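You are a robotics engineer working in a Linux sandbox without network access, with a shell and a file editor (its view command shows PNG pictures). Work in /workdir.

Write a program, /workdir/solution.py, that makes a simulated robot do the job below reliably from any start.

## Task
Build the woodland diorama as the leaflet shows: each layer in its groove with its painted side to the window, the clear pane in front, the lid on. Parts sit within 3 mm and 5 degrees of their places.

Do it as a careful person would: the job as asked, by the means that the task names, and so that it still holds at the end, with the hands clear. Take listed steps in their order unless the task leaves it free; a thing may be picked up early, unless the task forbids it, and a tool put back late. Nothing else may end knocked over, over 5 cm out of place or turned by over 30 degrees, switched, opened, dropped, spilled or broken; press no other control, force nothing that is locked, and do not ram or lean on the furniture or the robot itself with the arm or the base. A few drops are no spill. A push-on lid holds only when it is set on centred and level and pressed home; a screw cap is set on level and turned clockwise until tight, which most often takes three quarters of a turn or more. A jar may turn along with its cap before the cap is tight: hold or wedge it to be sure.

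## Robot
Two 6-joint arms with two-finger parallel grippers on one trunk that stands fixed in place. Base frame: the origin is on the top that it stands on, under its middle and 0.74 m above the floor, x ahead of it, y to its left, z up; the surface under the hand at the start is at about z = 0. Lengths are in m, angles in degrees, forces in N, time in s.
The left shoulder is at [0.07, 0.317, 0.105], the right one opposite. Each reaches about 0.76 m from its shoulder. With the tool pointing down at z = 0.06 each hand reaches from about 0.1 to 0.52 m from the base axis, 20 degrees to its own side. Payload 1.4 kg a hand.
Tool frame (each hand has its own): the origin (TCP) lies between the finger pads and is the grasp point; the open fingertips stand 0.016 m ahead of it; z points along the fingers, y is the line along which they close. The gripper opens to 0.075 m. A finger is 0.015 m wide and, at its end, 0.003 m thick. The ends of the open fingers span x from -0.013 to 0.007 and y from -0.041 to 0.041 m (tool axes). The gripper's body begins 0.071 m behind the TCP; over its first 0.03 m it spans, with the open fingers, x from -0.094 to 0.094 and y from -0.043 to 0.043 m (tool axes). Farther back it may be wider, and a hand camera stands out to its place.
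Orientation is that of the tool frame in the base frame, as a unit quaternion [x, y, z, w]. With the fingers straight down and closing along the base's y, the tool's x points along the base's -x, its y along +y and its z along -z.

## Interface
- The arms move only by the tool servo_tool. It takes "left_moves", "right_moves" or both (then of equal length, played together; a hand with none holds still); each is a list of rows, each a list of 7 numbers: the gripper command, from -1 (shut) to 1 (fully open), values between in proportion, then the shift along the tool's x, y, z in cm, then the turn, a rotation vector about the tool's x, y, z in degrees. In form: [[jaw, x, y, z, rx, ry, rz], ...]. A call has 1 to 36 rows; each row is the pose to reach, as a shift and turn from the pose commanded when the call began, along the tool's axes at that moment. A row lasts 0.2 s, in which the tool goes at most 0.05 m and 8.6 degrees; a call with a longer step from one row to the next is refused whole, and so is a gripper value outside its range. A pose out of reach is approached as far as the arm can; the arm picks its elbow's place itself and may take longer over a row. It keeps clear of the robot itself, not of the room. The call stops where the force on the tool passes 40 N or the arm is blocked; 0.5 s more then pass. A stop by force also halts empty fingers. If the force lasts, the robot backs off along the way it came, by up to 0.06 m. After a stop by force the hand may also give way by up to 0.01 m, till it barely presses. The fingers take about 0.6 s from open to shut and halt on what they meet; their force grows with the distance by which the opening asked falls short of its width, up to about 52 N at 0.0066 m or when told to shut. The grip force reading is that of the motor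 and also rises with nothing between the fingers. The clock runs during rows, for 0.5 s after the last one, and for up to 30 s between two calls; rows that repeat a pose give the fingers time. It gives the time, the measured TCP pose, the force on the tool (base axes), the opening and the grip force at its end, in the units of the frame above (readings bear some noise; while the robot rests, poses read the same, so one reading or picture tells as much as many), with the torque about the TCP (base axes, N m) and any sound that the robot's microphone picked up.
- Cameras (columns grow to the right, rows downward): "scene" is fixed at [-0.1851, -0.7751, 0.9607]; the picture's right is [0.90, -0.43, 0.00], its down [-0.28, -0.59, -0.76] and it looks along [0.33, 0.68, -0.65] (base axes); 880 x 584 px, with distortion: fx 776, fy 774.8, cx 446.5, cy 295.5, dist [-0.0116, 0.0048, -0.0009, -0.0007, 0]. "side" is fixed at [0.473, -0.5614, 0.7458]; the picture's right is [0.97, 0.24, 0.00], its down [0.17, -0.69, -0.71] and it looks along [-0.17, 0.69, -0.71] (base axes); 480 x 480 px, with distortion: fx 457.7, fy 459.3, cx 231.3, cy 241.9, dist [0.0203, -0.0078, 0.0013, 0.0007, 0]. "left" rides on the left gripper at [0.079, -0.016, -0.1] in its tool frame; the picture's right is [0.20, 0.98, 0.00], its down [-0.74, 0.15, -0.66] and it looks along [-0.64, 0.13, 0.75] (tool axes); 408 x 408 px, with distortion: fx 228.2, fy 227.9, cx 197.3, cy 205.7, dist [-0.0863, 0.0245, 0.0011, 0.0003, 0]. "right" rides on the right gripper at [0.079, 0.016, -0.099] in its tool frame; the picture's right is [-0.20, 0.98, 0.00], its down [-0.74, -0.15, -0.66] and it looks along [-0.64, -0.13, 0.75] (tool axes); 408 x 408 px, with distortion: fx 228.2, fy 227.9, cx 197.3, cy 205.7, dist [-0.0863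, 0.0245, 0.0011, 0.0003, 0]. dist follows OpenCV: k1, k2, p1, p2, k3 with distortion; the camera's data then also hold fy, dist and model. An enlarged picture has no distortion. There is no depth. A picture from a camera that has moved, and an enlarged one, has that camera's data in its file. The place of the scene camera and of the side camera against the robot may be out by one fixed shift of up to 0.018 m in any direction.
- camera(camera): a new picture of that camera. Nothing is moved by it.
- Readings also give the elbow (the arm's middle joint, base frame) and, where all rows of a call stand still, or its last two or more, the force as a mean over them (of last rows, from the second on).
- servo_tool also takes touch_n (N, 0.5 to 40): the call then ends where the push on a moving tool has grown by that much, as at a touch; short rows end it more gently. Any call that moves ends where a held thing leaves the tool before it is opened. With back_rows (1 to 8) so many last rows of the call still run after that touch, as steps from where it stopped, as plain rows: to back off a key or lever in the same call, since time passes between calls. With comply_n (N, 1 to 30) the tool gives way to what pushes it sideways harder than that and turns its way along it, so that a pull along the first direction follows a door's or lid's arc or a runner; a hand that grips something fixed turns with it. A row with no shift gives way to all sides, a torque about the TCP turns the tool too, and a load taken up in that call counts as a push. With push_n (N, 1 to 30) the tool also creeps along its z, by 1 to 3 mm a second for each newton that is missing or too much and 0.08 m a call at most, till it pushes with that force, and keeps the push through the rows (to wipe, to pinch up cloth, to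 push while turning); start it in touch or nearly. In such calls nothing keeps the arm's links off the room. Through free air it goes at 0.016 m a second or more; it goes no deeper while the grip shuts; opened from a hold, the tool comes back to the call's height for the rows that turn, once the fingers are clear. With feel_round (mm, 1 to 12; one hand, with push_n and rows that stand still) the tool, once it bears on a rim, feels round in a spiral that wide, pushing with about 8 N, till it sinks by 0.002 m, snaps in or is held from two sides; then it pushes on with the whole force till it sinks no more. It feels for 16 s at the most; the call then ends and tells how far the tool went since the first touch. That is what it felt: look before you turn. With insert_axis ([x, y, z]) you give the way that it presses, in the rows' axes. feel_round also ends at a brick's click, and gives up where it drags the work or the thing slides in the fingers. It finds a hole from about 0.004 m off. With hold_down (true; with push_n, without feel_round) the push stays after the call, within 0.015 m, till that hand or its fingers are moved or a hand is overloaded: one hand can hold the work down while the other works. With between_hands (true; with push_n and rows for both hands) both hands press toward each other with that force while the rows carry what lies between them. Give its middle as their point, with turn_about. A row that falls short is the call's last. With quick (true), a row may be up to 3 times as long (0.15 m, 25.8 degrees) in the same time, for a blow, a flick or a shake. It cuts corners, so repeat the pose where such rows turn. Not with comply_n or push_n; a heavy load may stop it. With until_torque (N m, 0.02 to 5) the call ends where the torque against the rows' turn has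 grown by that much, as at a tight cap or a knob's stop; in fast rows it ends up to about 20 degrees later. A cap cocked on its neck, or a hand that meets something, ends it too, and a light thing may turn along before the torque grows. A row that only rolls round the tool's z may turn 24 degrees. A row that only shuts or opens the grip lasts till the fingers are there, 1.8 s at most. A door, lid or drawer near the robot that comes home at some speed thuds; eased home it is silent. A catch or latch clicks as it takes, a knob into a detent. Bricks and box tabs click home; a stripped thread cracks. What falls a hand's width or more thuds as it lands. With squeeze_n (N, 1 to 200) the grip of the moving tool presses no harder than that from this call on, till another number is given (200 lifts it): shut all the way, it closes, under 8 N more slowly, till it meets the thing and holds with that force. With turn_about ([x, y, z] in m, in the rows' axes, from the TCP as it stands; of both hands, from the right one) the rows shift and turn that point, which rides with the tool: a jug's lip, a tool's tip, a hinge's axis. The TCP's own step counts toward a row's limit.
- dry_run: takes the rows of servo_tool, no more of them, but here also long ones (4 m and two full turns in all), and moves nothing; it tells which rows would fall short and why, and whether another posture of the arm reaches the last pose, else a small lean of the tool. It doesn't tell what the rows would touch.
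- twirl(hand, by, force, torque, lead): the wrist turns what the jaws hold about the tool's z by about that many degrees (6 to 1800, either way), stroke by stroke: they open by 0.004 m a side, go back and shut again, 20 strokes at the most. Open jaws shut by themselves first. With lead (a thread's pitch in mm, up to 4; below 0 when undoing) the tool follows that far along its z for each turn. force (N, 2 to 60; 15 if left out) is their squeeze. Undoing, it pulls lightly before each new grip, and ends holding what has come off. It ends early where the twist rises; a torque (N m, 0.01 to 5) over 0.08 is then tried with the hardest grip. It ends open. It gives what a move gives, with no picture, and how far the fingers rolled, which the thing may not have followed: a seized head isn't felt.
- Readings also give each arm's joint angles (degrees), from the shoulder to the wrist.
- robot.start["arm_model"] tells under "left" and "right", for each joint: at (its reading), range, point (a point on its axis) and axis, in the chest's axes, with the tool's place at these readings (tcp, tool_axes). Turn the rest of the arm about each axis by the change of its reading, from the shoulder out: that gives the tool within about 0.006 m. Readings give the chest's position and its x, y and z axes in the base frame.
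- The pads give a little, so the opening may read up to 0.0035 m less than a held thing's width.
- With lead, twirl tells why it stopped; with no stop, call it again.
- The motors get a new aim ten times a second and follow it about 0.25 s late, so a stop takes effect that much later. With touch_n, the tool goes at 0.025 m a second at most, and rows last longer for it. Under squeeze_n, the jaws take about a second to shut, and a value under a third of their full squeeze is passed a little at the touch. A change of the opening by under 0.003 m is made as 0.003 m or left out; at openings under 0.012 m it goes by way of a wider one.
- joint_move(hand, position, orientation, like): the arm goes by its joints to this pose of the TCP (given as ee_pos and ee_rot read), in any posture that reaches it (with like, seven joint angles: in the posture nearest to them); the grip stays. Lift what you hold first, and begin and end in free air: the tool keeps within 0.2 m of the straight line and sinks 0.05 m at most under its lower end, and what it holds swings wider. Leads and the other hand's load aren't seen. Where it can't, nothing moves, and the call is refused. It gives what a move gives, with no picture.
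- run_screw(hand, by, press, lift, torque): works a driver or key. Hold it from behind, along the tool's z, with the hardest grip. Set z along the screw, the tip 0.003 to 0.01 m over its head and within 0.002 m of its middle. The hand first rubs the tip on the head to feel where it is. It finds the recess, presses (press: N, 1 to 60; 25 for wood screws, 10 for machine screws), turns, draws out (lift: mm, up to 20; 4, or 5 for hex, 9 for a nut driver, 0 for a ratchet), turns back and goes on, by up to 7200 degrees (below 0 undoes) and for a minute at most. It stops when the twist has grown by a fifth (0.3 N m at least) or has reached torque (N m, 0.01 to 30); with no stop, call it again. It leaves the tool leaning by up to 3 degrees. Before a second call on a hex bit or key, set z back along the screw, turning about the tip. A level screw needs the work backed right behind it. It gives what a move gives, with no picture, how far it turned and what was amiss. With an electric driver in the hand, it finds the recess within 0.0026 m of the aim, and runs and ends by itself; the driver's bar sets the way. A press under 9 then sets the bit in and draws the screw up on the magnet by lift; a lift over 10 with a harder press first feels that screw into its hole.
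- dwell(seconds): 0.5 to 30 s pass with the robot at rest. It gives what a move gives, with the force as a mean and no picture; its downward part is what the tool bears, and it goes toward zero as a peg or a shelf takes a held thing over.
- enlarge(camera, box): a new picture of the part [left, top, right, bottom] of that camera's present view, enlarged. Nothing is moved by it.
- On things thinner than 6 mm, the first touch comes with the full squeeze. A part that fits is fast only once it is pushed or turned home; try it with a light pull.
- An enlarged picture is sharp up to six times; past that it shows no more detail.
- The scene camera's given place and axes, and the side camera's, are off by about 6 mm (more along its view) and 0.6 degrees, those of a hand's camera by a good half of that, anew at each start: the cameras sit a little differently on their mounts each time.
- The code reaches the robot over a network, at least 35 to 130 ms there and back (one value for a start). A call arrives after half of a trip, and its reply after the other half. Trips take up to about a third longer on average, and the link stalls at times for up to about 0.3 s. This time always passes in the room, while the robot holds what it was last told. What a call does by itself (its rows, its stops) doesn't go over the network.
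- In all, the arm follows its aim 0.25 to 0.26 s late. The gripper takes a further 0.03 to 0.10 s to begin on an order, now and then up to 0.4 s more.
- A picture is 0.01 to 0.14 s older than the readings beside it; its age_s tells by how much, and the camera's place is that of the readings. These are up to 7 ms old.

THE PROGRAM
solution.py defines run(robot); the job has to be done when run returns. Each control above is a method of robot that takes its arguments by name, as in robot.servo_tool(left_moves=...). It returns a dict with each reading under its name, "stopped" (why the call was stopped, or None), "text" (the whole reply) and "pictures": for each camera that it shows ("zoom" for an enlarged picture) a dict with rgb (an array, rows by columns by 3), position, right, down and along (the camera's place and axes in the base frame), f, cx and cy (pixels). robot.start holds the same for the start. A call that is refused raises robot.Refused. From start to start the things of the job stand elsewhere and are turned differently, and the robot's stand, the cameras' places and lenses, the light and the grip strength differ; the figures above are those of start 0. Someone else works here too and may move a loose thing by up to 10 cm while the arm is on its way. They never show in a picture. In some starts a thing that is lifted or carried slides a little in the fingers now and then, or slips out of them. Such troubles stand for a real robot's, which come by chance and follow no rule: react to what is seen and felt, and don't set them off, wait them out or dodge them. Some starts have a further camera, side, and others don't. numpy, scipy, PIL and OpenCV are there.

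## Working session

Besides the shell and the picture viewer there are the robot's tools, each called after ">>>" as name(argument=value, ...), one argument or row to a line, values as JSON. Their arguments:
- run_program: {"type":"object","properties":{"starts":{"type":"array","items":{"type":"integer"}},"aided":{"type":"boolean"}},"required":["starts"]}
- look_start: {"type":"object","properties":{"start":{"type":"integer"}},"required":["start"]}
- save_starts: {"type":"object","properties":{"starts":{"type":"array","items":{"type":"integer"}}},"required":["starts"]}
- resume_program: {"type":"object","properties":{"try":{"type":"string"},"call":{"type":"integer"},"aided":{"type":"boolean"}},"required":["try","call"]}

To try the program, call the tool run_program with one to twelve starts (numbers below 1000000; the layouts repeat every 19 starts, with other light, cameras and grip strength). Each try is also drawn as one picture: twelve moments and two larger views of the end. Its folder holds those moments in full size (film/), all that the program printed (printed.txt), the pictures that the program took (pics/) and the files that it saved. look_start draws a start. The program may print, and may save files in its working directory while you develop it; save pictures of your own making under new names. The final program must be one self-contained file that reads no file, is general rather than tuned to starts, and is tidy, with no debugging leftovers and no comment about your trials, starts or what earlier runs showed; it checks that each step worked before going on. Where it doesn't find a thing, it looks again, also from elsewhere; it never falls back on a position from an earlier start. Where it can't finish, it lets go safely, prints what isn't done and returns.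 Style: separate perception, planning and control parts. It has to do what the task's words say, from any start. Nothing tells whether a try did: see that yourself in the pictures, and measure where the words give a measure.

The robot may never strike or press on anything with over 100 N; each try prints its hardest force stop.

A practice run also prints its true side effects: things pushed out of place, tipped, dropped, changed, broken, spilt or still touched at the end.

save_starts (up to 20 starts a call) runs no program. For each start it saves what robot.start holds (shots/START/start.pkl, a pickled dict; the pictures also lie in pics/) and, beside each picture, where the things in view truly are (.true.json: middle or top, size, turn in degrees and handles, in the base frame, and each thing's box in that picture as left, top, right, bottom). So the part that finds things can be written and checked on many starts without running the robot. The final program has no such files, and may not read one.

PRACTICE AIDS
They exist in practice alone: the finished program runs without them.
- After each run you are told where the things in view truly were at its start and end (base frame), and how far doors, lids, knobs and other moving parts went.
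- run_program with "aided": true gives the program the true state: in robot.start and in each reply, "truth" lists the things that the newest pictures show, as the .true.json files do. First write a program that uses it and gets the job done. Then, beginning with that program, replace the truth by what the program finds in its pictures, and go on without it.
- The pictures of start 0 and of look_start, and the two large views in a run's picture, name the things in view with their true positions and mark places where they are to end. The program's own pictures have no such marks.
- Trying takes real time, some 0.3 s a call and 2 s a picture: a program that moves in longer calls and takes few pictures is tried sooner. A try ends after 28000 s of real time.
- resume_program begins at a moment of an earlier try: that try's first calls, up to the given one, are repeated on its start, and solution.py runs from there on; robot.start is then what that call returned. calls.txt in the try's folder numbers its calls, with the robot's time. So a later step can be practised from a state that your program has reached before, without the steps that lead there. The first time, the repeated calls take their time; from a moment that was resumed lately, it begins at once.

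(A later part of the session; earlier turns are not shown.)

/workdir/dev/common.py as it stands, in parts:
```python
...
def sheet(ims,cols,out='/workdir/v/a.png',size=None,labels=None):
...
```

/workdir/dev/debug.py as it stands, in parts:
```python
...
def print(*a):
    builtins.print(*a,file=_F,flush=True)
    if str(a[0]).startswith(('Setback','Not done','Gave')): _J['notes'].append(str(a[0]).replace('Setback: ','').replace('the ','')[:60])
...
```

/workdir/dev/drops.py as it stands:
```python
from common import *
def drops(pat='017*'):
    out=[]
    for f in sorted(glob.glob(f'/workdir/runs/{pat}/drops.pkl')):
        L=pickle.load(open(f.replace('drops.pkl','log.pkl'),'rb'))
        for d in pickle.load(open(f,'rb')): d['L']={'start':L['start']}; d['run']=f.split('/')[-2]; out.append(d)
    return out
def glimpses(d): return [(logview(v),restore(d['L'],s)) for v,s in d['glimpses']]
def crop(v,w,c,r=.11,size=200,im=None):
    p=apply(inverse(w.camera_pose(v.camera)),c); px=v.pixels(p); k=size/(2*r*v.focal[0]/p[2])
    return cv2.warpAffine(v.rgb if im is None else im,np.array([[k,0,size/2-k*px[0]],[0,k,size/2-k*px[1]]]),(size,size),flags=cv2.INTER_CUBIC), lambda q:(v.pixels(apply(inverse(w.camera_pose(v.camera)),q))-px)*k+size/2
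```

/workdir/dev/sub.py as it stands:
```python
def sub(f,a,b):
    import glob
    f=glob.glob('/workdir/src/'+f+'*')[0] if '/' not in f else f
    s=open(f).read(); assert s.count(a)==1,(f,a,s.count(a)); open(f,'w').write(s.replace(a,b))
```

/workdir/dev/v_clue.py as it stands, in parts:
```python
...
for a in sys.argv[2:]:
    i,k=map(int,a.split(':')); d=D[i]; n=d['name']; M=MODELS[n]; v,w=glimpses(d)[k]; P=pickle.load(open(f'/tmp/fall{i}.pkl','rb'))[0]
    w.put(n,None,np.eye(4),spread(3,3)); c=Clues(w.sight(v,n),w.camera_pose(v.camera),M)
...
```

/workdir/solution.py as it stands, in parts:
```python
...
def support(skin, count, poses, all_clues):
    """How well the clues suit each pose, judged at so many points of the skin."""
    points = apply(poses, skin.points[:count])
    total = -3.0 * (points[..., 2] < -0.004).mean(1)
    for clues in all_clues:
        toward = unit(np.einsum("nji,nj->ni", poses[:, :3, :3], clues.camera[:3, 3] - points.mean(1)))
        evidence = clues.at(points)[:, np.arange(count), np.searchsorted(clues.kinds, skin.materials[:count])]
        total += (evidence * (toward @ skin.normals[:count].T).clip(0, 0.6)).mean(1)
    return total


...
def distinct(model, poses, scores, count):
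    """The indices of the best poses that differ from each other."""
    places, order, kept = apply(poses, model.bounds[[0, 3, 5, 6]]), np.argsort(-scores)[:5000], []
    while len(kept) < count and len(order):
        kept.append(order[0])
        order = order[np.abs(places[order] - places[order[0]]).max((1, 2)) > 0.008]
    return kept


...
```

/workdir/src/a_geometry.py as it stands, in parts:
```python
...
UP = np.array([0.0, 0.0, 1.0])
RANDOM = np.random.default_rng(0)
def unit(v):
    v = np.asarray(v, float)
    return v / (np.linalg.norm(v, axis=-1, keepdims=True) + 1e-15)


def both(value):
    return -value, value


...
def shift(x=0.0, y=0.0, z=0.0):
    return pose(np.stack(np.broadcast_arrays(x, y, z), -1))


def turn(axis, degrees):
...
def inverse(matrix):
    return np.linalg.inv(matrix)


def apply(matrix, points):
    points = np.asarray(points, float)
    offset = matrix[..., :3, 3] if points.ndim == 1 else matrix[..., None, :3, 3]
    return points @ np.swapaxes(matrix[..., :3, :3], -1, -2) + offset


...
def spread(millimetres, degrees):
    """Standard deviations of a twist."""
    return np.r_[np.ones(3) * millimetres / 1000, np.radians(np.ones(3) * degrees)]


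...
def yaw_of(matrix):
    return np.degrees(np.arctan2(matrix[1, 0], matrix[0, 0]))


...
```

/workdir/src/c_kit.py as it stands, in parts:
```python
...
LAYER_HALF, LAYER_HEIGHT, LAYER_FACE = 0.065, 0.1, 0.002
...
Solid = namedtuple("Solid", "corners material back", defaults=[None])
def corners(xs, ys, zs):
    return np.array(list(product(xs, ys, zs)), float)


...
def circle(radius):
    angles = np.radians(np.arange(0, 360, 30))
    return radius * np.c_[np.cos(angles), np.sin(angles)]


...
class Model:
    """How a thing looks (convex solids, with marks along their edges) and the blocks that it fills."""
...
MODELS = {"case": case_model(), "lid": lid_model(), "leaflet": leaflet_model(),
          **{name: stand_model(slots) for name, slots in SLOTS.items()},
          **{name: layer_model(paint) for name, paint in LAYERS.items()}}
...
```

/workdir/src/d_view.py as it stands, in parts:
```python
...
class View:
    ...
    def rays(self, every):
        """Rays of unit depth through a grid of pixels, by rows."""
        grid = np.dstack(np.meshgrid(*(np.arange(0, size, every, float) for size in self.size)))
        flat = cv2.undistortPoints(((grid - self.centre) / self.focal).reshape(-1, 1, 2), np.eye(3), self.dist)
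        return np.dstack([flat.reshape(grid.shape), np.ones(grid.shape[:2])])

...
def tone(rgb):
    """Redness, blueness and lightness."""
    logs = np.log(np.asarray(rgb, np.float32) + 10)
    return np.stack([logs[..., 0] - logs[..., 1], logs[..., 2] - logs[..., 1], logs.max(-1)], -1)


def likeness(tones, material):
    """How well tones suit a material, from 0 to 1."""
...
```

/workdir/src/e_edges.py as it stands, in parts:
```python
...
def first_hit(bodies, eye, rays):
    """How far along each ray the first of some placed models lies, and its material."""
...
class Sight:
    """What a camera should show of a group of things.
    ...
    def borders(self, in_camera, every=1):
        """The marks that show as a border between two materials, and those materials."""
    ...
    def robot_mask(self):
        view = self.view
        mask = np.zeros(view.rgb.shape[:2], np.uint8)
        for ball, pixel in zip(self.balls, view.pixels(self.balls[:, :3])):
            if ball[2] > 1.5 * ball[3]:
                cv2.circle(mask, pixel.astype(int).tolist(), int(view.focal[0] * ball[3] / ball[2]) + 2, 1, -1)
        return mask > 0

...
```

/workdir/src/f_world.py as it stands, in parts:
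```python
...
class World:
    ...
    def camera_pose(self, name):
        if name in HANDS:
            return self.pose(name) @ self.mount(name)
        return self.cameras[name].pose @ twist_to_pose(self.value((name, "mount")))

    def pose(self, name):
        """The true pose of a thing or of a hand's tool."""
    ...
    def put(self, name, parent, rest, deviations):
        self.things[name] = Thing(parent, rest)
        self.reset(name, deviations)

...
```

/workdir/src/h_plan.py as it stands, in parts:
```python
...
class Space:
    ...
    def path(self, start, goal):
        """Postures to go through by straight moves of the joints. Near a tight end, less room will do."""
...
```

View /workdir/v/a.png

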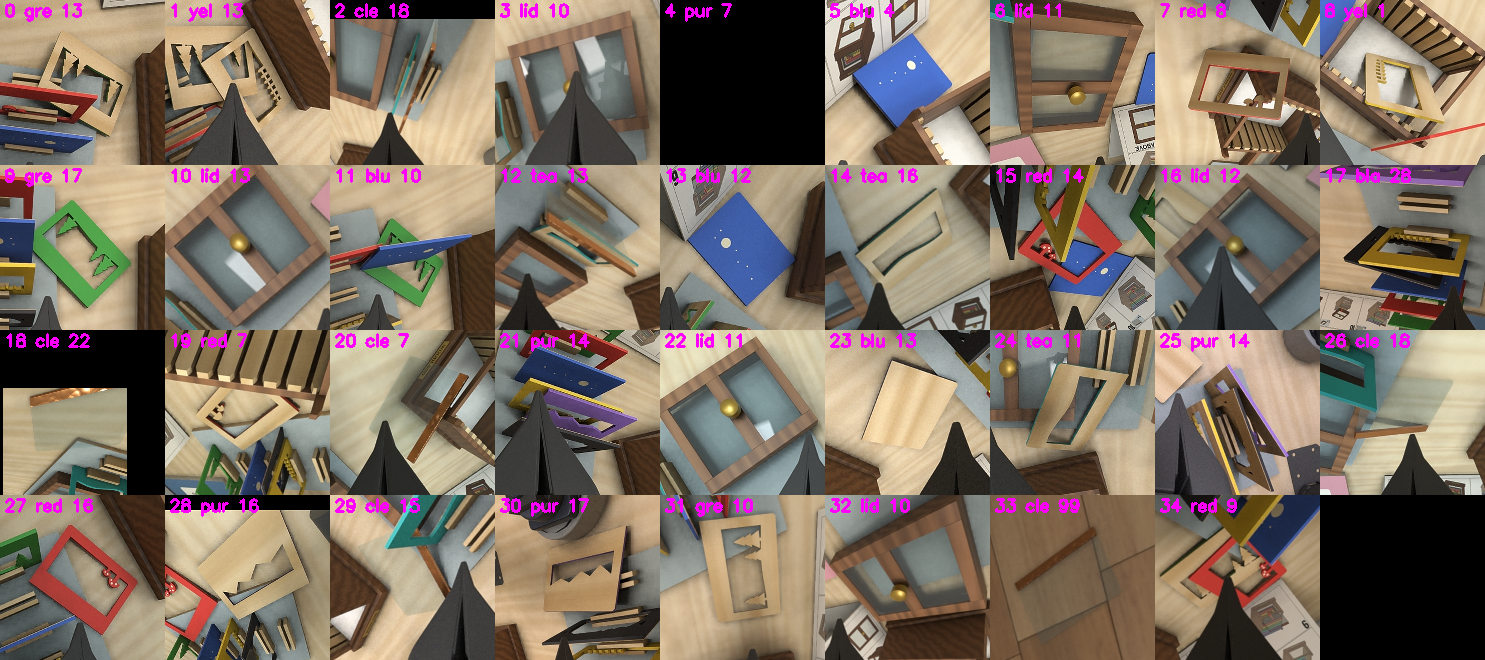

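```bash
cd /workdir/dev && export OMP_NUM_THREADS=1 OPENBLAS_NUM_THREADS=1 && cat > ../src/e_fallen.py <<'E'


# ======================================================================
# Perception: searching for a part that may lie any way up
# ======================================================================

# Probes are points on a part's faces and edges. A face's probe has a material and no tangent, an edge's
# the reverse. weights tells for each direction in a grid how well each probe shows from there.
Probes = namedtuple("Probes", "points tangents materials weights")
BEARINGS, SEARCH_REACH = 8, 0.36


def face_probes(model, count):
    """Points on a model's surface with their normals and materials, about as many on each of its six sides."""
    found = []
    while len(found) < count:
        eye = model.middle + 3 * unit(RANDOM.normal(size=3)) * np.ptp(model.bounds, axis=0)
        ray = RANDOM.uniform(model.bounds[0], model.bounds[-1]) - eye
        (depth,), (material,) = model.first_hit(eye, ray[None])
        if material > GLASS:
            point = np.r_[eye + depth * ray, 1]
            planes = min(model.planes, key=lambda planes: abs((planes @ point).max()))
            found.append((point[:3], planes[(planes @ point).argmax(), :3], material))
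    return map(np.array, zip(*found))


def probes_of(model, view, count=200):
    points, normals, materials = face_probes(model, count)
    sight, faces, edges = Sight(view, [(model, np.eye(4))], [], np.zeros((0, 4))), [], []
    for way in unit(corners(*[range(-3, 4)] * 3) + (0.01, 0.02, 0.03)):
        eye, across = model.middle + way * view.focal[0] / view.size[1], unit(np.cross(way, UP))
        faces.append((model.first_hit(eye, points - eye)[0] > 0.9999) * (normals @ way).clip(0, 0.6))
        shown = sight.borders(inverse(pose(eye, np.c_[across, np.cross(across, way), -way])))[0]
        edges.append(np.isin(range(len(model.points)), shown) * np.linalg.norm(np.cross(model.tangents, way), axis=1))
    marks = np.resize(RANDOM.permutation(np.nonzero(np.mean(edges, 0) > 0.1)[0]), count)
    order = np.arange(2 * count).reshape(2, -1).T.ravel()
    return Probes(np.r_[points, model.points[marks]][order], np.r_[0 * points, model.tangents[marks]][order],
                  np.r_[materials, 0 * materials][order], np.float32(np.c_[faces, np.array(edges)[:, marks]][:, order]))


def edge_maps(view, faintest):
    """For each bearing, how clearly a picture shows an edge that runs that way."""
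    logs = np.log(cv2.GaussianBlur(view.smooth, (0, 0), 0.7) + 25)
    down, right = np.gradient(logs, axis=(0, 1))
    doubled = cv2.GaussianBlur(np.dstack([(down ** 2 - right ** 2).mean(2), -2 * (right * down).mean(2)]), (0, 0), 0.7)
    contrast, bearing = np.linalg.norm(doubled, axis=2), np.arctan2(doubled[..., 1], doubled[..., 0])
    clear = contrast / (contrast + faintest ** 2) * (2 * contrast / (cv2.dilate(contrast, np.ones((3, 3))) + 1e-12)).clip(0, 1)
    aligned = np.cos(bearing[..., None] - np.arange(BEARINGS) * 2 * np.pi / BEARINGS)
    return clear[..., None] * (3 * aligned - 1.7).clip(0, 1)


class Clues:
    """Where a picture without distortion shows edges and materials that the known things do not account for."""

    def __init__(self, sight, camera, probes):
        view, self.kinds = sight.view, np.unique(probes.materials[::2])
        self.size, self.focal, self.eye, rays = view.size, view.focal[0], camera[:3, 3], view.rays(2)
        self.projection = np.c_[np.diag(view.focal), view.centre + 0.5].tolist() + [[0, 0, 1]] @ np.eye(3).tolist()[:0] if False else np.r_[np.c_[np.diag(view.focal), view.centre + 0.5], [UP]] @ inverse(camera)[:3]
        hits = first_hit(sight.covers, self.eye, rays.reshape(-1, 3) @ camera[:3, :3].T)
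        depth, known = (cv2.resize(values.reshape(rays.shape[:2]).clip(0, 99).astype(np.float32), tuple(view.size),
                                   interpolation=cv2.INTER_NEAREST) for values in hits)
        self.depth = np.pad(np.where(sight.robot_mask(), 0, depth)[1:-1, 1:-1], 1)
        tones, printed, near = tone(view.smooth), 0.8 * np.isin(known, (PAPER, SCENERY)), np.ones((7, 7))
        outlined = (cv2.morphologyEx(known, cv2.MORPH_GRADIENT, near) > 0) | (depth - cv2.erode(depth, near) > 0.02)
        coloured = np.max([likeness(tones, kind or PLYWOOD) * cv2.dilate(np.uint8(known == kind), near)
                           for kind in set(np.unique(known)) - {SCENERY}] + [printed], 0)
        # A thin painted edge is blurred with its lighter surroundings.
        fading = cv2.morphologyEx(view.smooth, cv2.MORPH_BLACKHAT, np.ones((5, 5)))
        restored = tone((view.smooth - 0.7 * fading).clip(0))
        colours = [np.maximum(likeness(tones, kind, 2), likeness(restored, kind, 2)) for kind in self.kinds]
        self.sharp = np.float32(np.dstack([edge_maps(view, 0.008 if COPPER in self.kinds else 0.015)] + colours))
        self.fresh = np.float32(1 - np.dstack([np.maximum(0.8 * outlined, printed)] * BEARINGS + [coloured] * len(colours)))
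        self.maps = None

    def soften(self, site, radius):
        """Let each clue count within some distance. Edges count for less where there are many."""
        size = 2 * int(radius * self.focal / np.linalg.norm(self.eye - site)) + 1
        found = cv2.blur(cv2.dilate(self.sharp, np.ones((size, size))), (size, size))
        chance = cv2.blur(found, (4 * size + 21,) * 2) * (np.arange(found.shape[2]) < BEARINGS)
        self.maps = found * np.minimum(self.fresh, 1 - chance) - 0.5 * (1 - found)

    def at(self, pixels, depths, channels):
        """The evidence at some places in the picture; none where they are hidden."""
        columns, rows = (values.clip(0, size - 1).astype(np.int32) for values, size in zip(pixels, self.size))
        index = rows * int(self.size[0]) + columns
        shown = (depths < self.depth.take(index) + 0.004) & (depths > 0.03)
        return self.maps.take(index * self.maps.shape[2] + channels) * shown

    def support(self, probes, count, poses):
        """How well the picture suits each of some poses, judged at so many probes."""
        onto = np.float32(self.projection @ poses).transpose(1, 0, 2)
        points = onto @ np.float32(np.c_[probes.points[:count], np.ones(count)].T)
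        depths, tangents = points[2].clip(0.01), onto[..., :3] @ np.float32(probes.tangents[1:count:2].T)
        pixels = points[:2] / depths
        right, down = tangents[:2] - pixels[..., 1::2] * tangents[2]
        channels = np.tile(BEARINGS + np.int32(np.searchsorted(self.kinds, probes.materials[:count])), (len(poses), 1))
        channels[:, 1::2] = np.int32(np.arctan2(down, right) * (BEARINGS / np.pi) + (BEARINGS + 0.5)) % BEARINGS
        ways = unit(np.einsum("nji,nj->ni", poses[:, :3, :3], self.eye - poses[:, :3, 3]) - probes.points.mean(0))
        weights = probes.weights[np.int32(3 * ways + 3.5) @ (49, 7, 1), :count]
        return (self.at(pixels, depths, channels) * weights).mean(1) / probes.weights.mean()


class Ground:
    """How high the known things round a site stand."""

    def __init__(self, bodies, site):
        self.site, self.steps = site, np.arange(-SEARCH_REACH, SEARCH_REACH, 0.003)
        eye = site + 100 * UP
        depth = first_hit(bodies, eye, site + corners(self.steps, self.steps, [0]) - eye)[0]
        heights = np.float32(100 * (1 - depth.clip(0, 1))).reshape(len(self.steps), -1)
        self.least, self.most = cv2.erode(heights, np.ones((3, 3))), cv2.dilate(heights, np.ones((3, 3)))

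    def heights_of(self, points, heights):
        cells = ((points[..., :2] - self.site[:2] + SEARCH_REACH) / 0.003 + 0.5).clip(0, len(self.steps) - 1).astype(int)
        return points[..., 2] - heights[cells[..., 0], cells[..., 1]]

    def misfit(self, points):
        """How much sets of points sink into things or float above them."""
        sunk = (-self.heights_of(points, self.least) / 0.004 - 0.3).clip(0, 1).mean(-1)
        return 3 * sunk + (30 * self.heights_of(points, self.most).min(-1) - 0.06).clip(0, 0.5)


def throws(model, probes, all_clues, ground, count=120000):
    """Random poses of a part: lying about flat on what is there, and any way up where its paint shows."""
    paint = max(set(probes.materials[::2]) - {PLYWOOD}, key=list(probes.materials).count)
    cells = ground.site + corners(ground.steps[::2], ground.steps[::2], np.arange(0.002, 0.2, 0.007))
    odds = 0
    for clues in all_clues:
        x, y, depth = clues.projection[:, :3] @ cells.T + clues.projection[:, 3:]
        odds += clues.at((x, y) / depth.clip(0.01), depth, BEARINGS + list(clues.kinds).index(paint)).clip(-0.1)
    odds = odds.clip(1e-3) ** 4 * (ground.heights_of(cells, ground.least) > 0)
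    for _ in range(count // 5000):
        yaw, tip, roll = RANDOM.uniform(0, 360, (3, 5000))
        roll = np.where(yaw % 1 < 0.5, roll, roll - roll % 90)
        yield (pose(RANDOM.choice(cells, 2000, p=odds / odds.sum())) @ (turn("z", yaw) @ turn("x", tip) @ turn("y", roll))[:2000]
               @ pose(-RANDOM.choice(probes.points[probes.materials == paint], 2000)))
        flat = turn("x", RANDOM.choice(both(90), 5000) * (np.ptp(model.bounds, axis=0).argmin() == 1))
        poses = (pose(RANDOM.normal(ground.site, 0.1, (5000, 3))) @ turn("z", yaw) @ turn("x", RANDOM.normal(0, 9, 5000))
                 @ turn("z", tip) @ flat @ pose(-model.middle))
        yield shift(z=-ground.heights_of(apply(poses, probes.points[:40]), ground.least).min(1)) @ poses


def distinct(model, poses, scores, count):
    """The indices of the best poses that differ from each other."""
    order, kept = np.argsort(-scores)[:5000], []
    places = apply(poses[order], model.bounds[[0, 3, 5, 6]])
    while len(kept) < count and len(order):
        kept.append(order[0])
        apart = np.abs(places - places[0]).max((1, 2)) > 0.01
        order, places = order[apart], places[apart]
    return kept


def likeliest_pose(model, probes, all_clues, ground):
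    """Throw the part at random, and let the best throws creep to where they suit the clues better."""
    def rate(poses, count):
        return sum(clues.support(probes, count, poses) for clues in all_clues) / len(all_clues)

    flips = [turn("y", quarter) @ turn("z", half) for quarter in (0, 90, 180, 270) for half in (0, 180)] + [turn("z", 90)]
    poses = None
    for size, radius, count in (400, 0.005, 80), (150, 0.003, 120), (50, 0.0015, 240), (15, 0.0007, 400):
        for clues in all_clues:
            clues.soften(ground.site, radius)
        if poses is None:
            thrown = [(batch, rate(batch, 50)) for batch in throws(model, probes, all_clues, ground)]
            poses, scores = map(np.concatenate, zip(*thrown))
        poses = poses[distinct(model, poses, scores, size)]
        for stride in np.geomspace(1.5 * radius + 0.002, 0.4 * radius + 0.0003, 10):
            twists = RANDOM.normal(size=(24, 6)) * stride * RANDOM.uniform(0.2, 1, (24, 1))
            moves = np.r_[flips, pose(twists[:, :3], Rotation.from_rotvec(25 * twists[:, 3:]).as_matrix())]
            trials = (poses[:, None] @ (pose(model.middle) @ moves @ pose(-model.middle))).reshape(-1, 4, 4)
            scores = (rate(trials, count) - ground.misfit(apply(trials, probes.points[1:count:2]))).reshape(len(poses), -1)
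            poses, scores = trials[np.arange(len(poses)) * len(moves) + scores.argmax(1)], scores.max(1)
    best = distinct(model, poses, scores, 3)
    return poses[best], scores[best]
E
cat > /tmp/e.py <<'E'
import sys,re; sys.path.insert(0,'/workdir/dev')
from sub import sub
sub('e_f','np.c_[np.diag(view.focal), view.centre + 0.5].tolist() + [[0, 0, 1]] @ np.eye(3).tolist()[:0] if False else ','')
sub('c_','''(BACKGROUND, SCENERY, DARK_WOOD,''','''(BACKGROUND, SCENERY, GLASS, DARK_WOOD,''')
sub('c_','range(17)','range(18)')
sub('c_','''
# Stand-ins for''','''
# The faint edges of the pane's glass are only looked for when it has fallen.
FALLEN_MODELS = {**MODELS, "clear pane": Model(
    MODELS["clear pane"].solids + [Solid(corners(both(LAYER_HALF), both(LAYER_FACE), (0, BAND_BOTTOM)), GLASS)],
    MODELS["clear pane"].blocks, 0.004)}

# Stand-ins for''')
sub('c_','(0.088, LAYER_HEIGHT)','(BAND_BOTTOM, LAYER_HEIGHT)')
sub('c_','LAYER_HALF, LAYER_HEIGHT, LAYER_FACE = 0.065, 0.1, 0.002','LAYER_HALF, LAYER_HEIGHT, LAYER_FACE, BAND_BOTTOM = 0.065, 0.1, 0.002, 0.088')
sub('d_','def likeness(tones, material):\n    """How well tones suit a material, from 0 to 1."""','def likeness(tones, material, most_lights=3):\n    """How well tones suit a material, from 0 to 1."""')
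sub('d_','(lights - shaded) / slack','(lights[:most_lights] - shaded) / slack')
E
python3 /tmp/e.py; cat > t_fall.py <<'E'
from drops import *
import time
D=drops(sys.argv[1]); first=sys.argv[2]=='1'
for i in map(int,sys.argv[3:]):
    d=D[i]; n=d['name']; M=FALLEN_MODELS[n]; t0=time.time(); G=glimpses(d)[:d['first'] if first else None]; C=[]; pr=probes_of(M,G[0][0])
    w=G[-1][1]; gr=Ground([(MODELS[k],w.pose(k)) for k in w.things],d['site'])
    for v,w in G:
        w.put(n,None,np.eye(4),spread(3,3)); C.append(Clues(w.sight(v,n),w.camera_pose(v.camera),pr))
    t1=time.time(); P,S=likeliest_pose(M,pr,C,gr); t=d['truth'][0]
    o=f'{i} {n[:3]} {t1-t0:.0f}+{time.time()-t1:.0f}s'
    for p,s in list(zip(P,S))[:2]:
        e=np.linalg.norm(apply(p,(0,0,.0275 if n=='lid' else .05))-t['centre']); a=np.degrees(np.arccos(p[2,2]))-t['tilt']; y=(yaw_of(p)-t['yaw']+90)%360-90
        o+=f' | {s:.2f} {e*1000:.0f} {a:.0f} {y:.0f}'
    print(o,flush=True)
    pickle.dump(P,open(f'/tmp/fall{i}.pkl','wb'))
E
cat > fall.sh <<'E'
export OMP_NUM_THREADS=1 OPENBLAS_NUM_THREADS=1; cd /workdir/dev; p=$1; f=$2; shift 2; a=; b=
for i in "$@"; do c="$a $i"; a=$b; b=$c; done
python3 t_fall.py "$p" $f $a > /tmp/p1.txt 2>&1 & python3 t_fall.py "$p" $f $b > /tmp/p2.txt 2>&1; wait; sort -n /tmp/p1.txt /tmp/p2.txt
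E
sh fall.sh '018*' 1 $(seq 0 32) 34
```

```text
0 gre 3+6s | 0.05 8 -0 -1 | 0.05 6 0 0
1 yel 3+5s | 0.06 6 7 178 | 0.06 15 11 178
2 cle 2+6s | 0.32 5 1 0 | 0.29 11 17 179
3 lid 3+6s | 0.38 4 1 -0 | 0.22 19 170 1
4 pur 3+6s | 0.07 12 -1 0 | 0.04 9 -4 -0
5 blu 3+6s | 0.24 6 1 0 | 0.16 6 3 2
6 lid 3+6s | 0.31 6 0 181 | 0.16 10 -0 183
7 red 3+6s | 0.28 7 -109 -0 | 0.21 14 -122 185
8 yel 3+6s | 0.17 6 -0 1 | 0.01 34 -9 -11
9 gre 3+6s | 0.17 8 1 0 | 0.11 26 2 2
10 lid 3+5s | 0.31 6 1 181 | 0.17 15 0 181
11 blu 3+5s | 0.23 10 -1 -0 | 0.17 16 2 -2
12 tea 3+5s | 0.12 6 0 1 | 0.05 7 76 180
13 blu 3+4s | 0.32 4 3 -2 | 0.24 13 -3 186
14 tea 3+5s | 0.10 3 2 -0 | 0.06 8 8 -1
15 red 3+5s | 0.27 7 8 -1 | 0.26 2 1 180
16 lid 3+5s | 0.40 2 0 180 | 0.28 10 168 182
17 bla 3+5s | 0.13 206 -109 -43 | 0.13 178 -112 -62
18 cle 2+5s | 0.10 13 1 -0 | 0.05 203 -4 -15
19 red 3+5s | 0.16 10 -1 0 | 0.00 375 -11 210
20 cle 3+5s | 0.36 11 -1 1 | 0.26 51 42 3
21 pur 3+5s | 0.26 15 1 1 | 0.13 54 -3 3
22 lid 3+5s | 0.33 9 -1 1 | 0.20 12 4 1
23 blu 3+4s | 0.20 3 -0 -0 | 0.04 351 -10 59
24 tea 3+5s | 0.20 2 -1 1 | 0.13 6 -0 4
25 pur 3+4s | 0.24 2 0 -0 | 0.17 11 6 0
26 cle 2+5s | 0.15 6 0 -0 | 0.09 402 42 267
27 red 3+5s | 0.25 8 2 0 | 0.21 16 9 -2
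28 pur 3+4s | 0.30 6 -2 0 | 0.10 150 1 19
29 cle 2+5s | 0.28 7 -3 2 | 0.25 5 2 1
30 pur 3+5s | 0.18 3 -0 1 | 0.05 9 1 3
31 gre 3+6s | 0.15 8 -1 2 | 0.06 11 -5 2
32 lid 3+5s | 0.34 15 0 182 | 0.21 18 5 180
34 red 3+5s | 0.45 9 -3 2 | 0.22 9 5 186
```

```bash
cd /workdir/dev && export OMP_NUM_THREADS=1 OPENBLAS_NUM_THREADS=1 && sh fall.sh '018*' 0 $(seq 0 32) 34 | cut -d' ' -f1,2,4- | paste - - | column -t -s$'\t'; cat > v_fall.py <<'E'
from drops import *
D=drops(sys.argv[1]); ims=[];lab=[]
for a in sys.argv[3:]:
    i,*ks=map(int,a.split(':')); d=D[i]; n=d['name']; M=FALLEN_MODELS[n]; P=pickle.load(open(f'/tmp/fall{i}.pkl','rb'))[0]; G=glimpses(d)
    for k in ks or [d['first']]:
        v,w=G[k]; im,f=crop(v,w,d['truth'][0]['centre'],.1,int(sys.argv[2]))
        for p in f(apply(P,M.points[::2])): cv2.circle(im,tuple(p.round().clip(-1e3,1e3).astype(int).tolist()),0,(255,0,255),-1)
        ims.append(im); lab.append(f'{i}:{k}')
sheet(ims,1500//int(sys.argv[2]),labels=lab)
E
python3 v_fall.py '018*' 250 0 1 4:0:1:2 7 8 12 14 15 17 18 21 23 26 29 31 34
```

```text
bash: column: command not found
```

View /workdir/v/a.png

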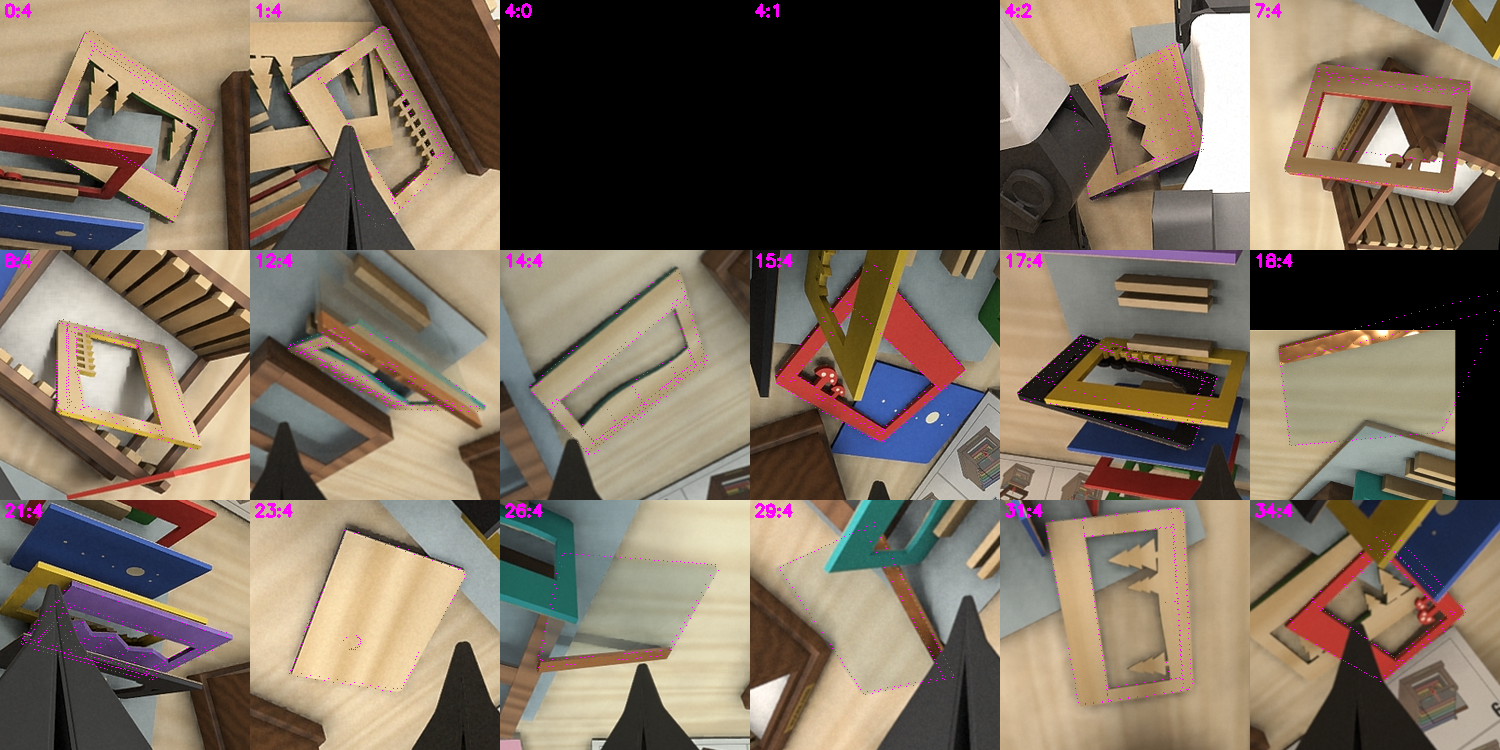

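```bash
cd /workdir/dev && export OMP_NUM_THREADS=1 OPENBLAS_NUM_THREADS=1 && sort -n /tmp/p1.txt /tmp/p2.txt | cut -d' ' -f1,2,5-8,10 | paste - - - -; cat > /tmp/t.py <<'E'
import sys; sys.path.insert(0,'/workdir/dev')
from drops import *
D=drops('018*'); i=7
d=D[i]; n=d['name']; M=FALLEN_MODELS[n]; G=glimpses(d); pr=probes_of(M,G[0][0]); P=pickle.load(open(f'/tmp/fall{i}.pkl','rb'))[0]
w=G[-1][1]; gr=Ground([(MODELS[k],w.pose(k)) for k in w.things],d['site'])
F=P@pose(M.middle)@turn('y',[0,180])@pose(-M.middle); print(gr.misfit(apply(F,pr.points[1::2])),d['truth'])
ims=[]
for v,w in G:
    w.put(n,None,np.eye(4),spread(3,3)); c=Clues(w.sight(v,n),w.camera_pose(v.camera),pr); c.soften(d['site'],.0007); print(v.camera,c.support(pr,400,F))
    im,f=crop(v,w,d['truth'][0]['centre'],.1,185)
    for p in f(apply(F[1],M.points[::2])): cv2.circle(im,tuple(p.round().clip(-1e3,1e3).astype(int).tolist()),0,(255,0,255),-1)
    ims.append(im)
sheet(ims,8)
E
python3 /tmp/t.py
```

```text
0 gre 0.12 6 -1 -1 0.03	1 yel 0.12 5 1 -1 0.08	2 cle 0.44 6 0 180 0.32	3 lid 0.38 5 0 -0 0.18
4 pur 0.09 9 2 -1 0.04	5 blu 0.29 6 1 0 0.20	6 lid 0.32 7 0 180 0.18	7 red 0.33 5 -110 -0 0.19
8 yel 0.24 5 0 0 -0.01	9 gre 0.28 8 0 0 0.16	10 lid 0.31 6 1 181 0.18	11 blu 0.31 10 -1 0 0.22
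12 tea 0.15 5 -0 0 0.09	13 blu 0.32 3 1 -1 0.22	14 tea 0.14 1 1 0 0.04	15 red 0.28 2 0 -1 0.09
16 lid 0.34 2 0 180 0.31	17 bla 0.18 9 -179 180 0.02	18 cle 0.17 13 -0 0 0.03	19 red 0.24 9 -0 0 0.04
20 cle 0.34 11 -0 1 0.24	21 pur 0.31 14 1 0 0.19	22 lid 0.35 10 -0 1 0.20	23 blu 0.17 2 -0 -0 0.04
24 tea 0.28 2 -1 1 0.15	25 pur 0.27 2 0 -0 0.09	26 cle 0.14 6 1 0 0.10	27 red 0.35 8 1 0 0.18
28 pur 0.38 7 -2 0 0.13	29 cle 0.34 7 -3 2 0.24	30 pur 0.25 2 -1 1 0.06	31 gre 0.17 8 0 1 0.04
32 lid 0.43 15 0 182 0.42	34 red 0.44 10 0 2 0.17		
[0. 0.] [{'name': 'red toadstool layer', 'centre': [0.236, 0.217, 0.075], 'size': [0.13, 0.004, 0.1], 'yaw': -153.0, 'tilt': 145, 'foot_top_z': [0.0, 0.149]}]
left [0.042  0.0631]
right [0.2712 0.3329]
scene [0.3728 0.3915]
side [0.3055 0.3065]
left [0.2722 0.4598]
right [0.3706 0.3761]
scene [0.3968 0.3934]
side [0.458  0.4179]
```

View /workdir/v/a.png

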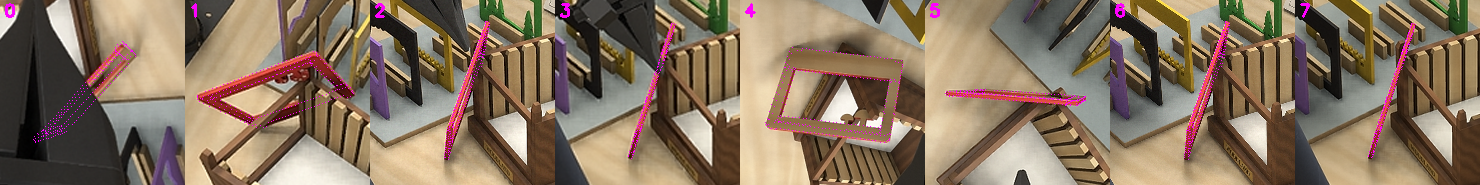

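```bash
cd /workdir/dev && cat > /tmp/e.py <<'E'
import sys,re; sys.path.insert(0,'/workdir/dev')
from sub import sub
sub('e_f','''    return Probes(np.r_[points, model.points[marks]][order], np.r_[0 * points, model.tangents[marks]][order],
                  np.r_[materials, 0 * materials][order], np.float32(np.c_[faces, np.array(edges)[:, marks]][:, order]))''',
'''    sizes = np.ptp(model.bounds, axis=0)
    weights = np.hstack([part / (part.mean(1, keepdims=True) + 0.01) for part in (np.array(faces), np.array(edges)[:, marks])])
    weights *= np.sqrt(np.abs(ways) @ (sizes.min() / sizes))[:, None]
    return Probes(np.r_[points, model.points[marks]][order], np.r_[0 * points, model.tangents[marks]][order],
                  np.r_[materials, 0 * materials][order], np.float32(weights[:, order]))''')
sub('e_f','''    for way in unit(corners(*[range(-3, 4)] * 3) + (0.01, 0.02, 0.03)):
''','''    ways = unit(corners(*[range(-3, 4)] * 3) + (0.01, 0.02, 0.03))
    for way in ways:
''')
sub('e_f',' / probes.weights.mean()','')
E
python3 /tmp/e.py; for f in 1 0; do sh fall.sh '018*' $f $(seq 0 32) 34 | cut -d' ' -f1,2,5-8,10 | paste - - - -; echo; done
```

```text
0 gre 0.01 13 0 1 0.01	1 yel 0.02 5 3 -1 0.02	2 cle 0.14 4 3 1 0.13	3 lid 0.37 5 1 -0 0.31
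4 pur 0.05 10 0 0 0.03	5 blu 0.23 5 1 1 0.20	6 lid 0.25 6 0 180 0.24	7 red 0.11 11 -111 178 0.09
8 yel 0.10 6 0 1 0.05	9 gre 0.15 6 2 3 0.05	10 lid 0.27 6 1 181 0.20	11 blu 0.15 10 -1 -1 0.11
12 tea -0.03 10 60 181 -0.04	13 blu 0.24 4 -4 181 0.15	14 tea 0.02 9 8 -1 0.01	15 red 0.25 7 9 -2 0.21
16 lid 0.36 1 1 180 0.28	17 bla 0.07 464 -77 186 0.07	18 cle 0.06 13 1 -0 0.03	19 red 0.04 9 -1 0 -0.00
20 cle 0.18 12 1 181 0.18	21 pur 0.20 15 1 1 0.13	22 lid 0.28 9 -1 1 0.26	23 blu 0.05 2 -0 -0 0.03
24 tea 0.14 2 -0 1 0.08	25 pur 0.22 2 1 -1 0.13	26 cle 0.13 7 0 1 0.12	27 red 0.23 8 0 1 0.18
28 pur 0.09 7 -1 0 0.00	29 cle 0.27 6 -0 2 0.22	30 pur 0.13 3 -3 2 0.02	31 gre 0.04 8 1 2 0.00
32 lid 0.34 15 1 182 0.28	34 red 0.41 10 2 2 0.27		

0 gre 0.01 2 -3 3 0.01	1 yel 0.06 5 1 -1 0.04	2 cle 0.14 39 53 180 0.12	3 lid 0.37 4 0 -0 0.28
4 pur 0.07 9 -0 1 0.04	5 blu 0.28 5 1 1 0.21	6 lid 0.26 7 0 180 0.18	7 red 0.14 5 0 -0 0.09
8 yel 0.16 6 -0 -0 -0.03	9 gre 0.25 8 -1 0 0.18	10 lid 0.29 5 0 181 0.20	11 blu 0.19 10 -1 0 0.16
12 tea 0.08 6 0 0 0.04	13 blu 0.28 3 1 -1 0.24	14 tea 0.05 1 1 -0 0.00	15 red 0.24 2 0 -1 0.13
16 lid 0.31 2 0 180 0.21	17 bla 0.10 9 -1 -0 0.06	18 cle 0.12 13 0 0 0.04	19 red 0.12 9 -0 1 -0.01
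20 cle 0.19 11 -1 1 0.15	21 pur 0.24 15 2 0 0.20	22 lid 0.29 9 -1 1 0.22	23 blu 0.04 2 0 0 0.03
24 tea 0.19 3 -1 1 0.12	25 pur 0.17 2 4 2 0.10	26 cle 0.16 7 1 1 0.10	27 red 0.30 8 0 0 0.17
28 pur 0.17 7 -1 -0 0.00	29 cle 0.27 7 -0 2 0.20	30 pur 0.16 3 -1 1 0.05	31 gre 0.09 8 -1 1 0.00
32 lid 0.41 15 0 182 0.26	34 red 0.39 9 2 2 0.24		
```

```bash
cd /workdir/dev && export OMP_NUM_THREADS=1 OPENBLAS_NUM_THREADS=1 && cat > /tmp/t.py <<'E'
import sys; sys.path.insert(0,'/workdir/dev')
from drops import *
D=drops('018*'); ims=[]
for i in 0,14,23,31,12:
    d=D[i]; n=d['name']; M=FALLEN_MODELS[n]; G=glimpses(d); pr=probes_of(M,G[0][0]); P=pickle.load(open(f'/tmp/fall{i}.pkl','rb'))[:1]
    w=G[-1][1]; gr=Ground([(MODELS[k],w.pose(k)) for k in w.things],d['site']); o=f'{i} mis {gr.misfit(apply(P,pr.points[1::2]))[0]:.2f}'
    for k,(v,w) in enumerate(G):
        w.put(n,None,np.eye(4),spread(3,3)); c=Clues(w.sight(v,n),w.camera_pose(v.camera),pr); c.soften(d['site'],.0007)
        o+=' |'+v.camera[:2]+' '+' '.join(f'{100*c.support(pr._replace(weights=pr.weights*m),400,P)[0]:.0f}' for m in (pr.materials==0,pr.materials==PLYWOOD,pr.materials>PLYWOOD))
        if k==d['first']:
            ims+=[crop(v,w,d['truth'][0]['centre'],.1,250,x)[0] for x in (None,np.uint8(255*np.dstack([c.sharp[...,:8].max(2),c.maps[...,:8].max(2).clip(0),.6*c.sharp[...,8]])))]
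    print(o)
sheet(ims,6)
E
python3 /tmp/t.py
```

```text
0 mis 0.00 |le 0 0 0 |ri 5 1 -4 |sc 2 1 -0 |si 0 0 -2 |le -6 0 -11 |le 5 13 -0 |sc 5 1 -0 |si 1 0 -1
14 mis 0.00 |le 11 0 -10 |ri 7 0 0 |sc 0 0 0 |si 0 0 0 |ri 16 0 -3 |le 21 0 -10 |sc 3 0 -1 |si 6 0 -9
23 mis 0.00 |ri 23 1 -11 |le 15 1 -10 |sc 4 0 -7 |si 3 1 -1 |ri 19 0 -13 |le 17 1 -11 |sc 4 0 -0 |si 1 0 0
31 mis 0.00 |ri 20 7 -16 |le 13 5 -13 |sc 4 0 -10 |si 0 0 0 |ri 25 20 -0 |le 7 2 -12 |sc 16 5 0 |si 1 0 -1
12 mis 0.00 |ri 12 0 -6 |le 9 4 -10 |sc 3 0 3 |si 2 1 -2 |ri 6 1 -1 |le 9 3 7 |sc 4 1 5 |si 0 0 0
```

View /workdir/v/a.png

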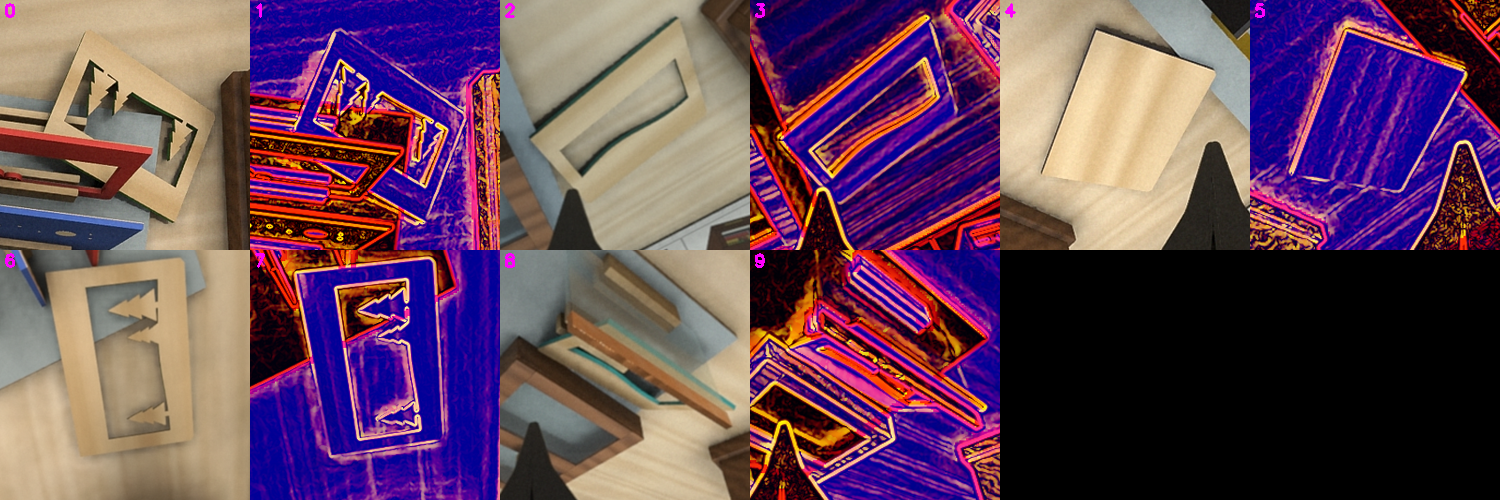

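```bash
cd /workdir/dev && cat > /tmp/e.py <<'E'
import sys,re; sys.path.insert(0,'/workdir/dev')
from sub import sub
sub('e_f','''# the reverse. weights tells for each direction in a grid how well each probe shows from there.
Probes = namedtuple("Probes", "points tangents materials weights")''','''# the reverse. weights tells for each direction in a grid how well each probe shows from there, and
# floors how much it may speak against a pose.
Probes = namedtuple("Probes", "points tangents materials floors weights")''')
sub('e_f','''    return Probes(np.r_[points, model.points[marks]][order], np.r_[0 * points, model.tangents[marks]][order],
                  np.r_[materials, 0 * materials][order], np.float32(weights[:, order]))''',
'''    floors = np.float32(np.r_[np.where(np.abs(normals) @ (sizes.min() / sizes) > 0.2, -1, -0.05), -np.ones(count)])
    return Probes(np.r_[points, model.points[marks]][order], np.r_[0 * points, model.tangents[marks]][order],
                  np.r_[materials, 0 * materials][order], floors[order], np.float32(weights[:, order]))''')
sub('e_f','(self.at(pixels, depths, channels) * weights)','(np.maximum(self.at(pixels, depths, channels), probes.floors[:count]) * weights)')
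sub('e_f','weights *= np.sqrt(np.abs(ways) @ (sizes.min() / sizes))[:, None]','weights *= np.cbrt(np.abs(ways) @ (sizes.min() / sizes))[:, None]')
E
python3 /tmp/e.py; for f in 1 0; do sh fall.sh '018*' $f $(seq 0 32) 34 | cut -d' ' -f1,2,5-8,10 | paste - - - -; echo; done
```

```text
0 gre 0.04 6 -1 -1 0.03	1 yel 0.03 22 18 177 0.01	2 cle 0.16 4 2 0 0.15	3 lid 0.38 4 0 -0 0.27
4 pur 0.06 9 -1 0 0.03	5 blu 0.24 6 2 0 0.21	6 lid 0.24 7 1 1 0.24	7 red 0.16 6 -108 178 0.15
8 yel 0.12 6 1 1 0.01	9 gre 0.14 7 2 3 0.07	10 lid 0.27 6 0 181 0.21	11 blu 0.20 10 -1 -1 0.14
12 tea 0.04 8 13 -0 0.02	13 blu 0.26 4 3 -0 0.15	14 tea 0.06 2 4 -0 0.03	15 red 0.26 6 9 -2 0.12
16 lid 0.35 2 0 180 0.28	17 bla 0.10 466 -77 187 0.09	18 cle 0.07 13 1 -1 0.04	19 red 0.13 9 -1 -0 0.05
20 cle 0.21 11 1 181 0.17	21 pur 0.22 15 -0 0 0.17	22 lid 0.28 10 -1 1 0.18	23 blu 0.12 3 -1 -0 0.03
24 tea 0.17 1 -0 1 0.12	25 pur 0.24 2 2 -1 0.16	26 cle 0.14 6 -0 1 0.07	27 red 0.24 9 1 0 0.19
28 pur 0.20 7 -1 0 0.09	29 cle 0.29 6 -1 2 0.23	30 pur 0.16 3 -3 2 0.06	31 gre 0.12 9 -0 3 0.06
32 lid 0.33 15 1 182 0.22	34 red 0.43 10 2 2 0.25		

0 gre 0.08 6 -1 -1 0.03	1 yel 0.07 5 3 -1 0.04	2 cle 0.16 39 54 180 0.14	3 lid 0.36 5 1 -0 0.28
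4 pur 0.07 9 1 1 0.05	5 blu 0.30 6 1 1 0.25	6 lid 0.26 7 1 180 0.18	7 red 0.19 5 -0 -0 0.11
8 yel 0.19 6 -0 0 0.03	9 gre 0.26 8 -1 0 0.13	10 lid 0.29 6 0 181 0.20	11 blu 0.25 9 -2 0 0.18
12 tea 0.05 5 7 1 0.03	13 blu 0.30 3 1 -0 0.26	14 tea 0.10 1 0 -0 0.01	15 red 0.26 1 1 -1 0.17
16 lid 0.31 2 0 180 0.22	17 bla 0.14 9 -1 0 0.05	18 cle 0.13 13 0 0 0.06	19 red 0.19 9 -0 0 0.07
20 cle 0.20 11 0 182 0.16	21 pur 0.26 16 2 2 0.22	22 lid 0.29 9 -1 1 0.16	23 blu 0.11 2 -0 -0 0.03
24 tea 0.23 2 -1 1 0.14	25 pur 0.24 3 1 -1 0.14	26 cle 0.17 7 0 0 0.12	27 red 0.32 7 0 0 0.19
28 pur 0.25 7 -1 0 0.09	29 cle 0.28 7 -1 3 0.22	30 pur 0.22 2 -2 1 0.05	31 gre 0.15 8 0 1 0.10
32 lid 0.41 15 1 182 0.25	34 red 0.40 9 2 2 0.25		
```

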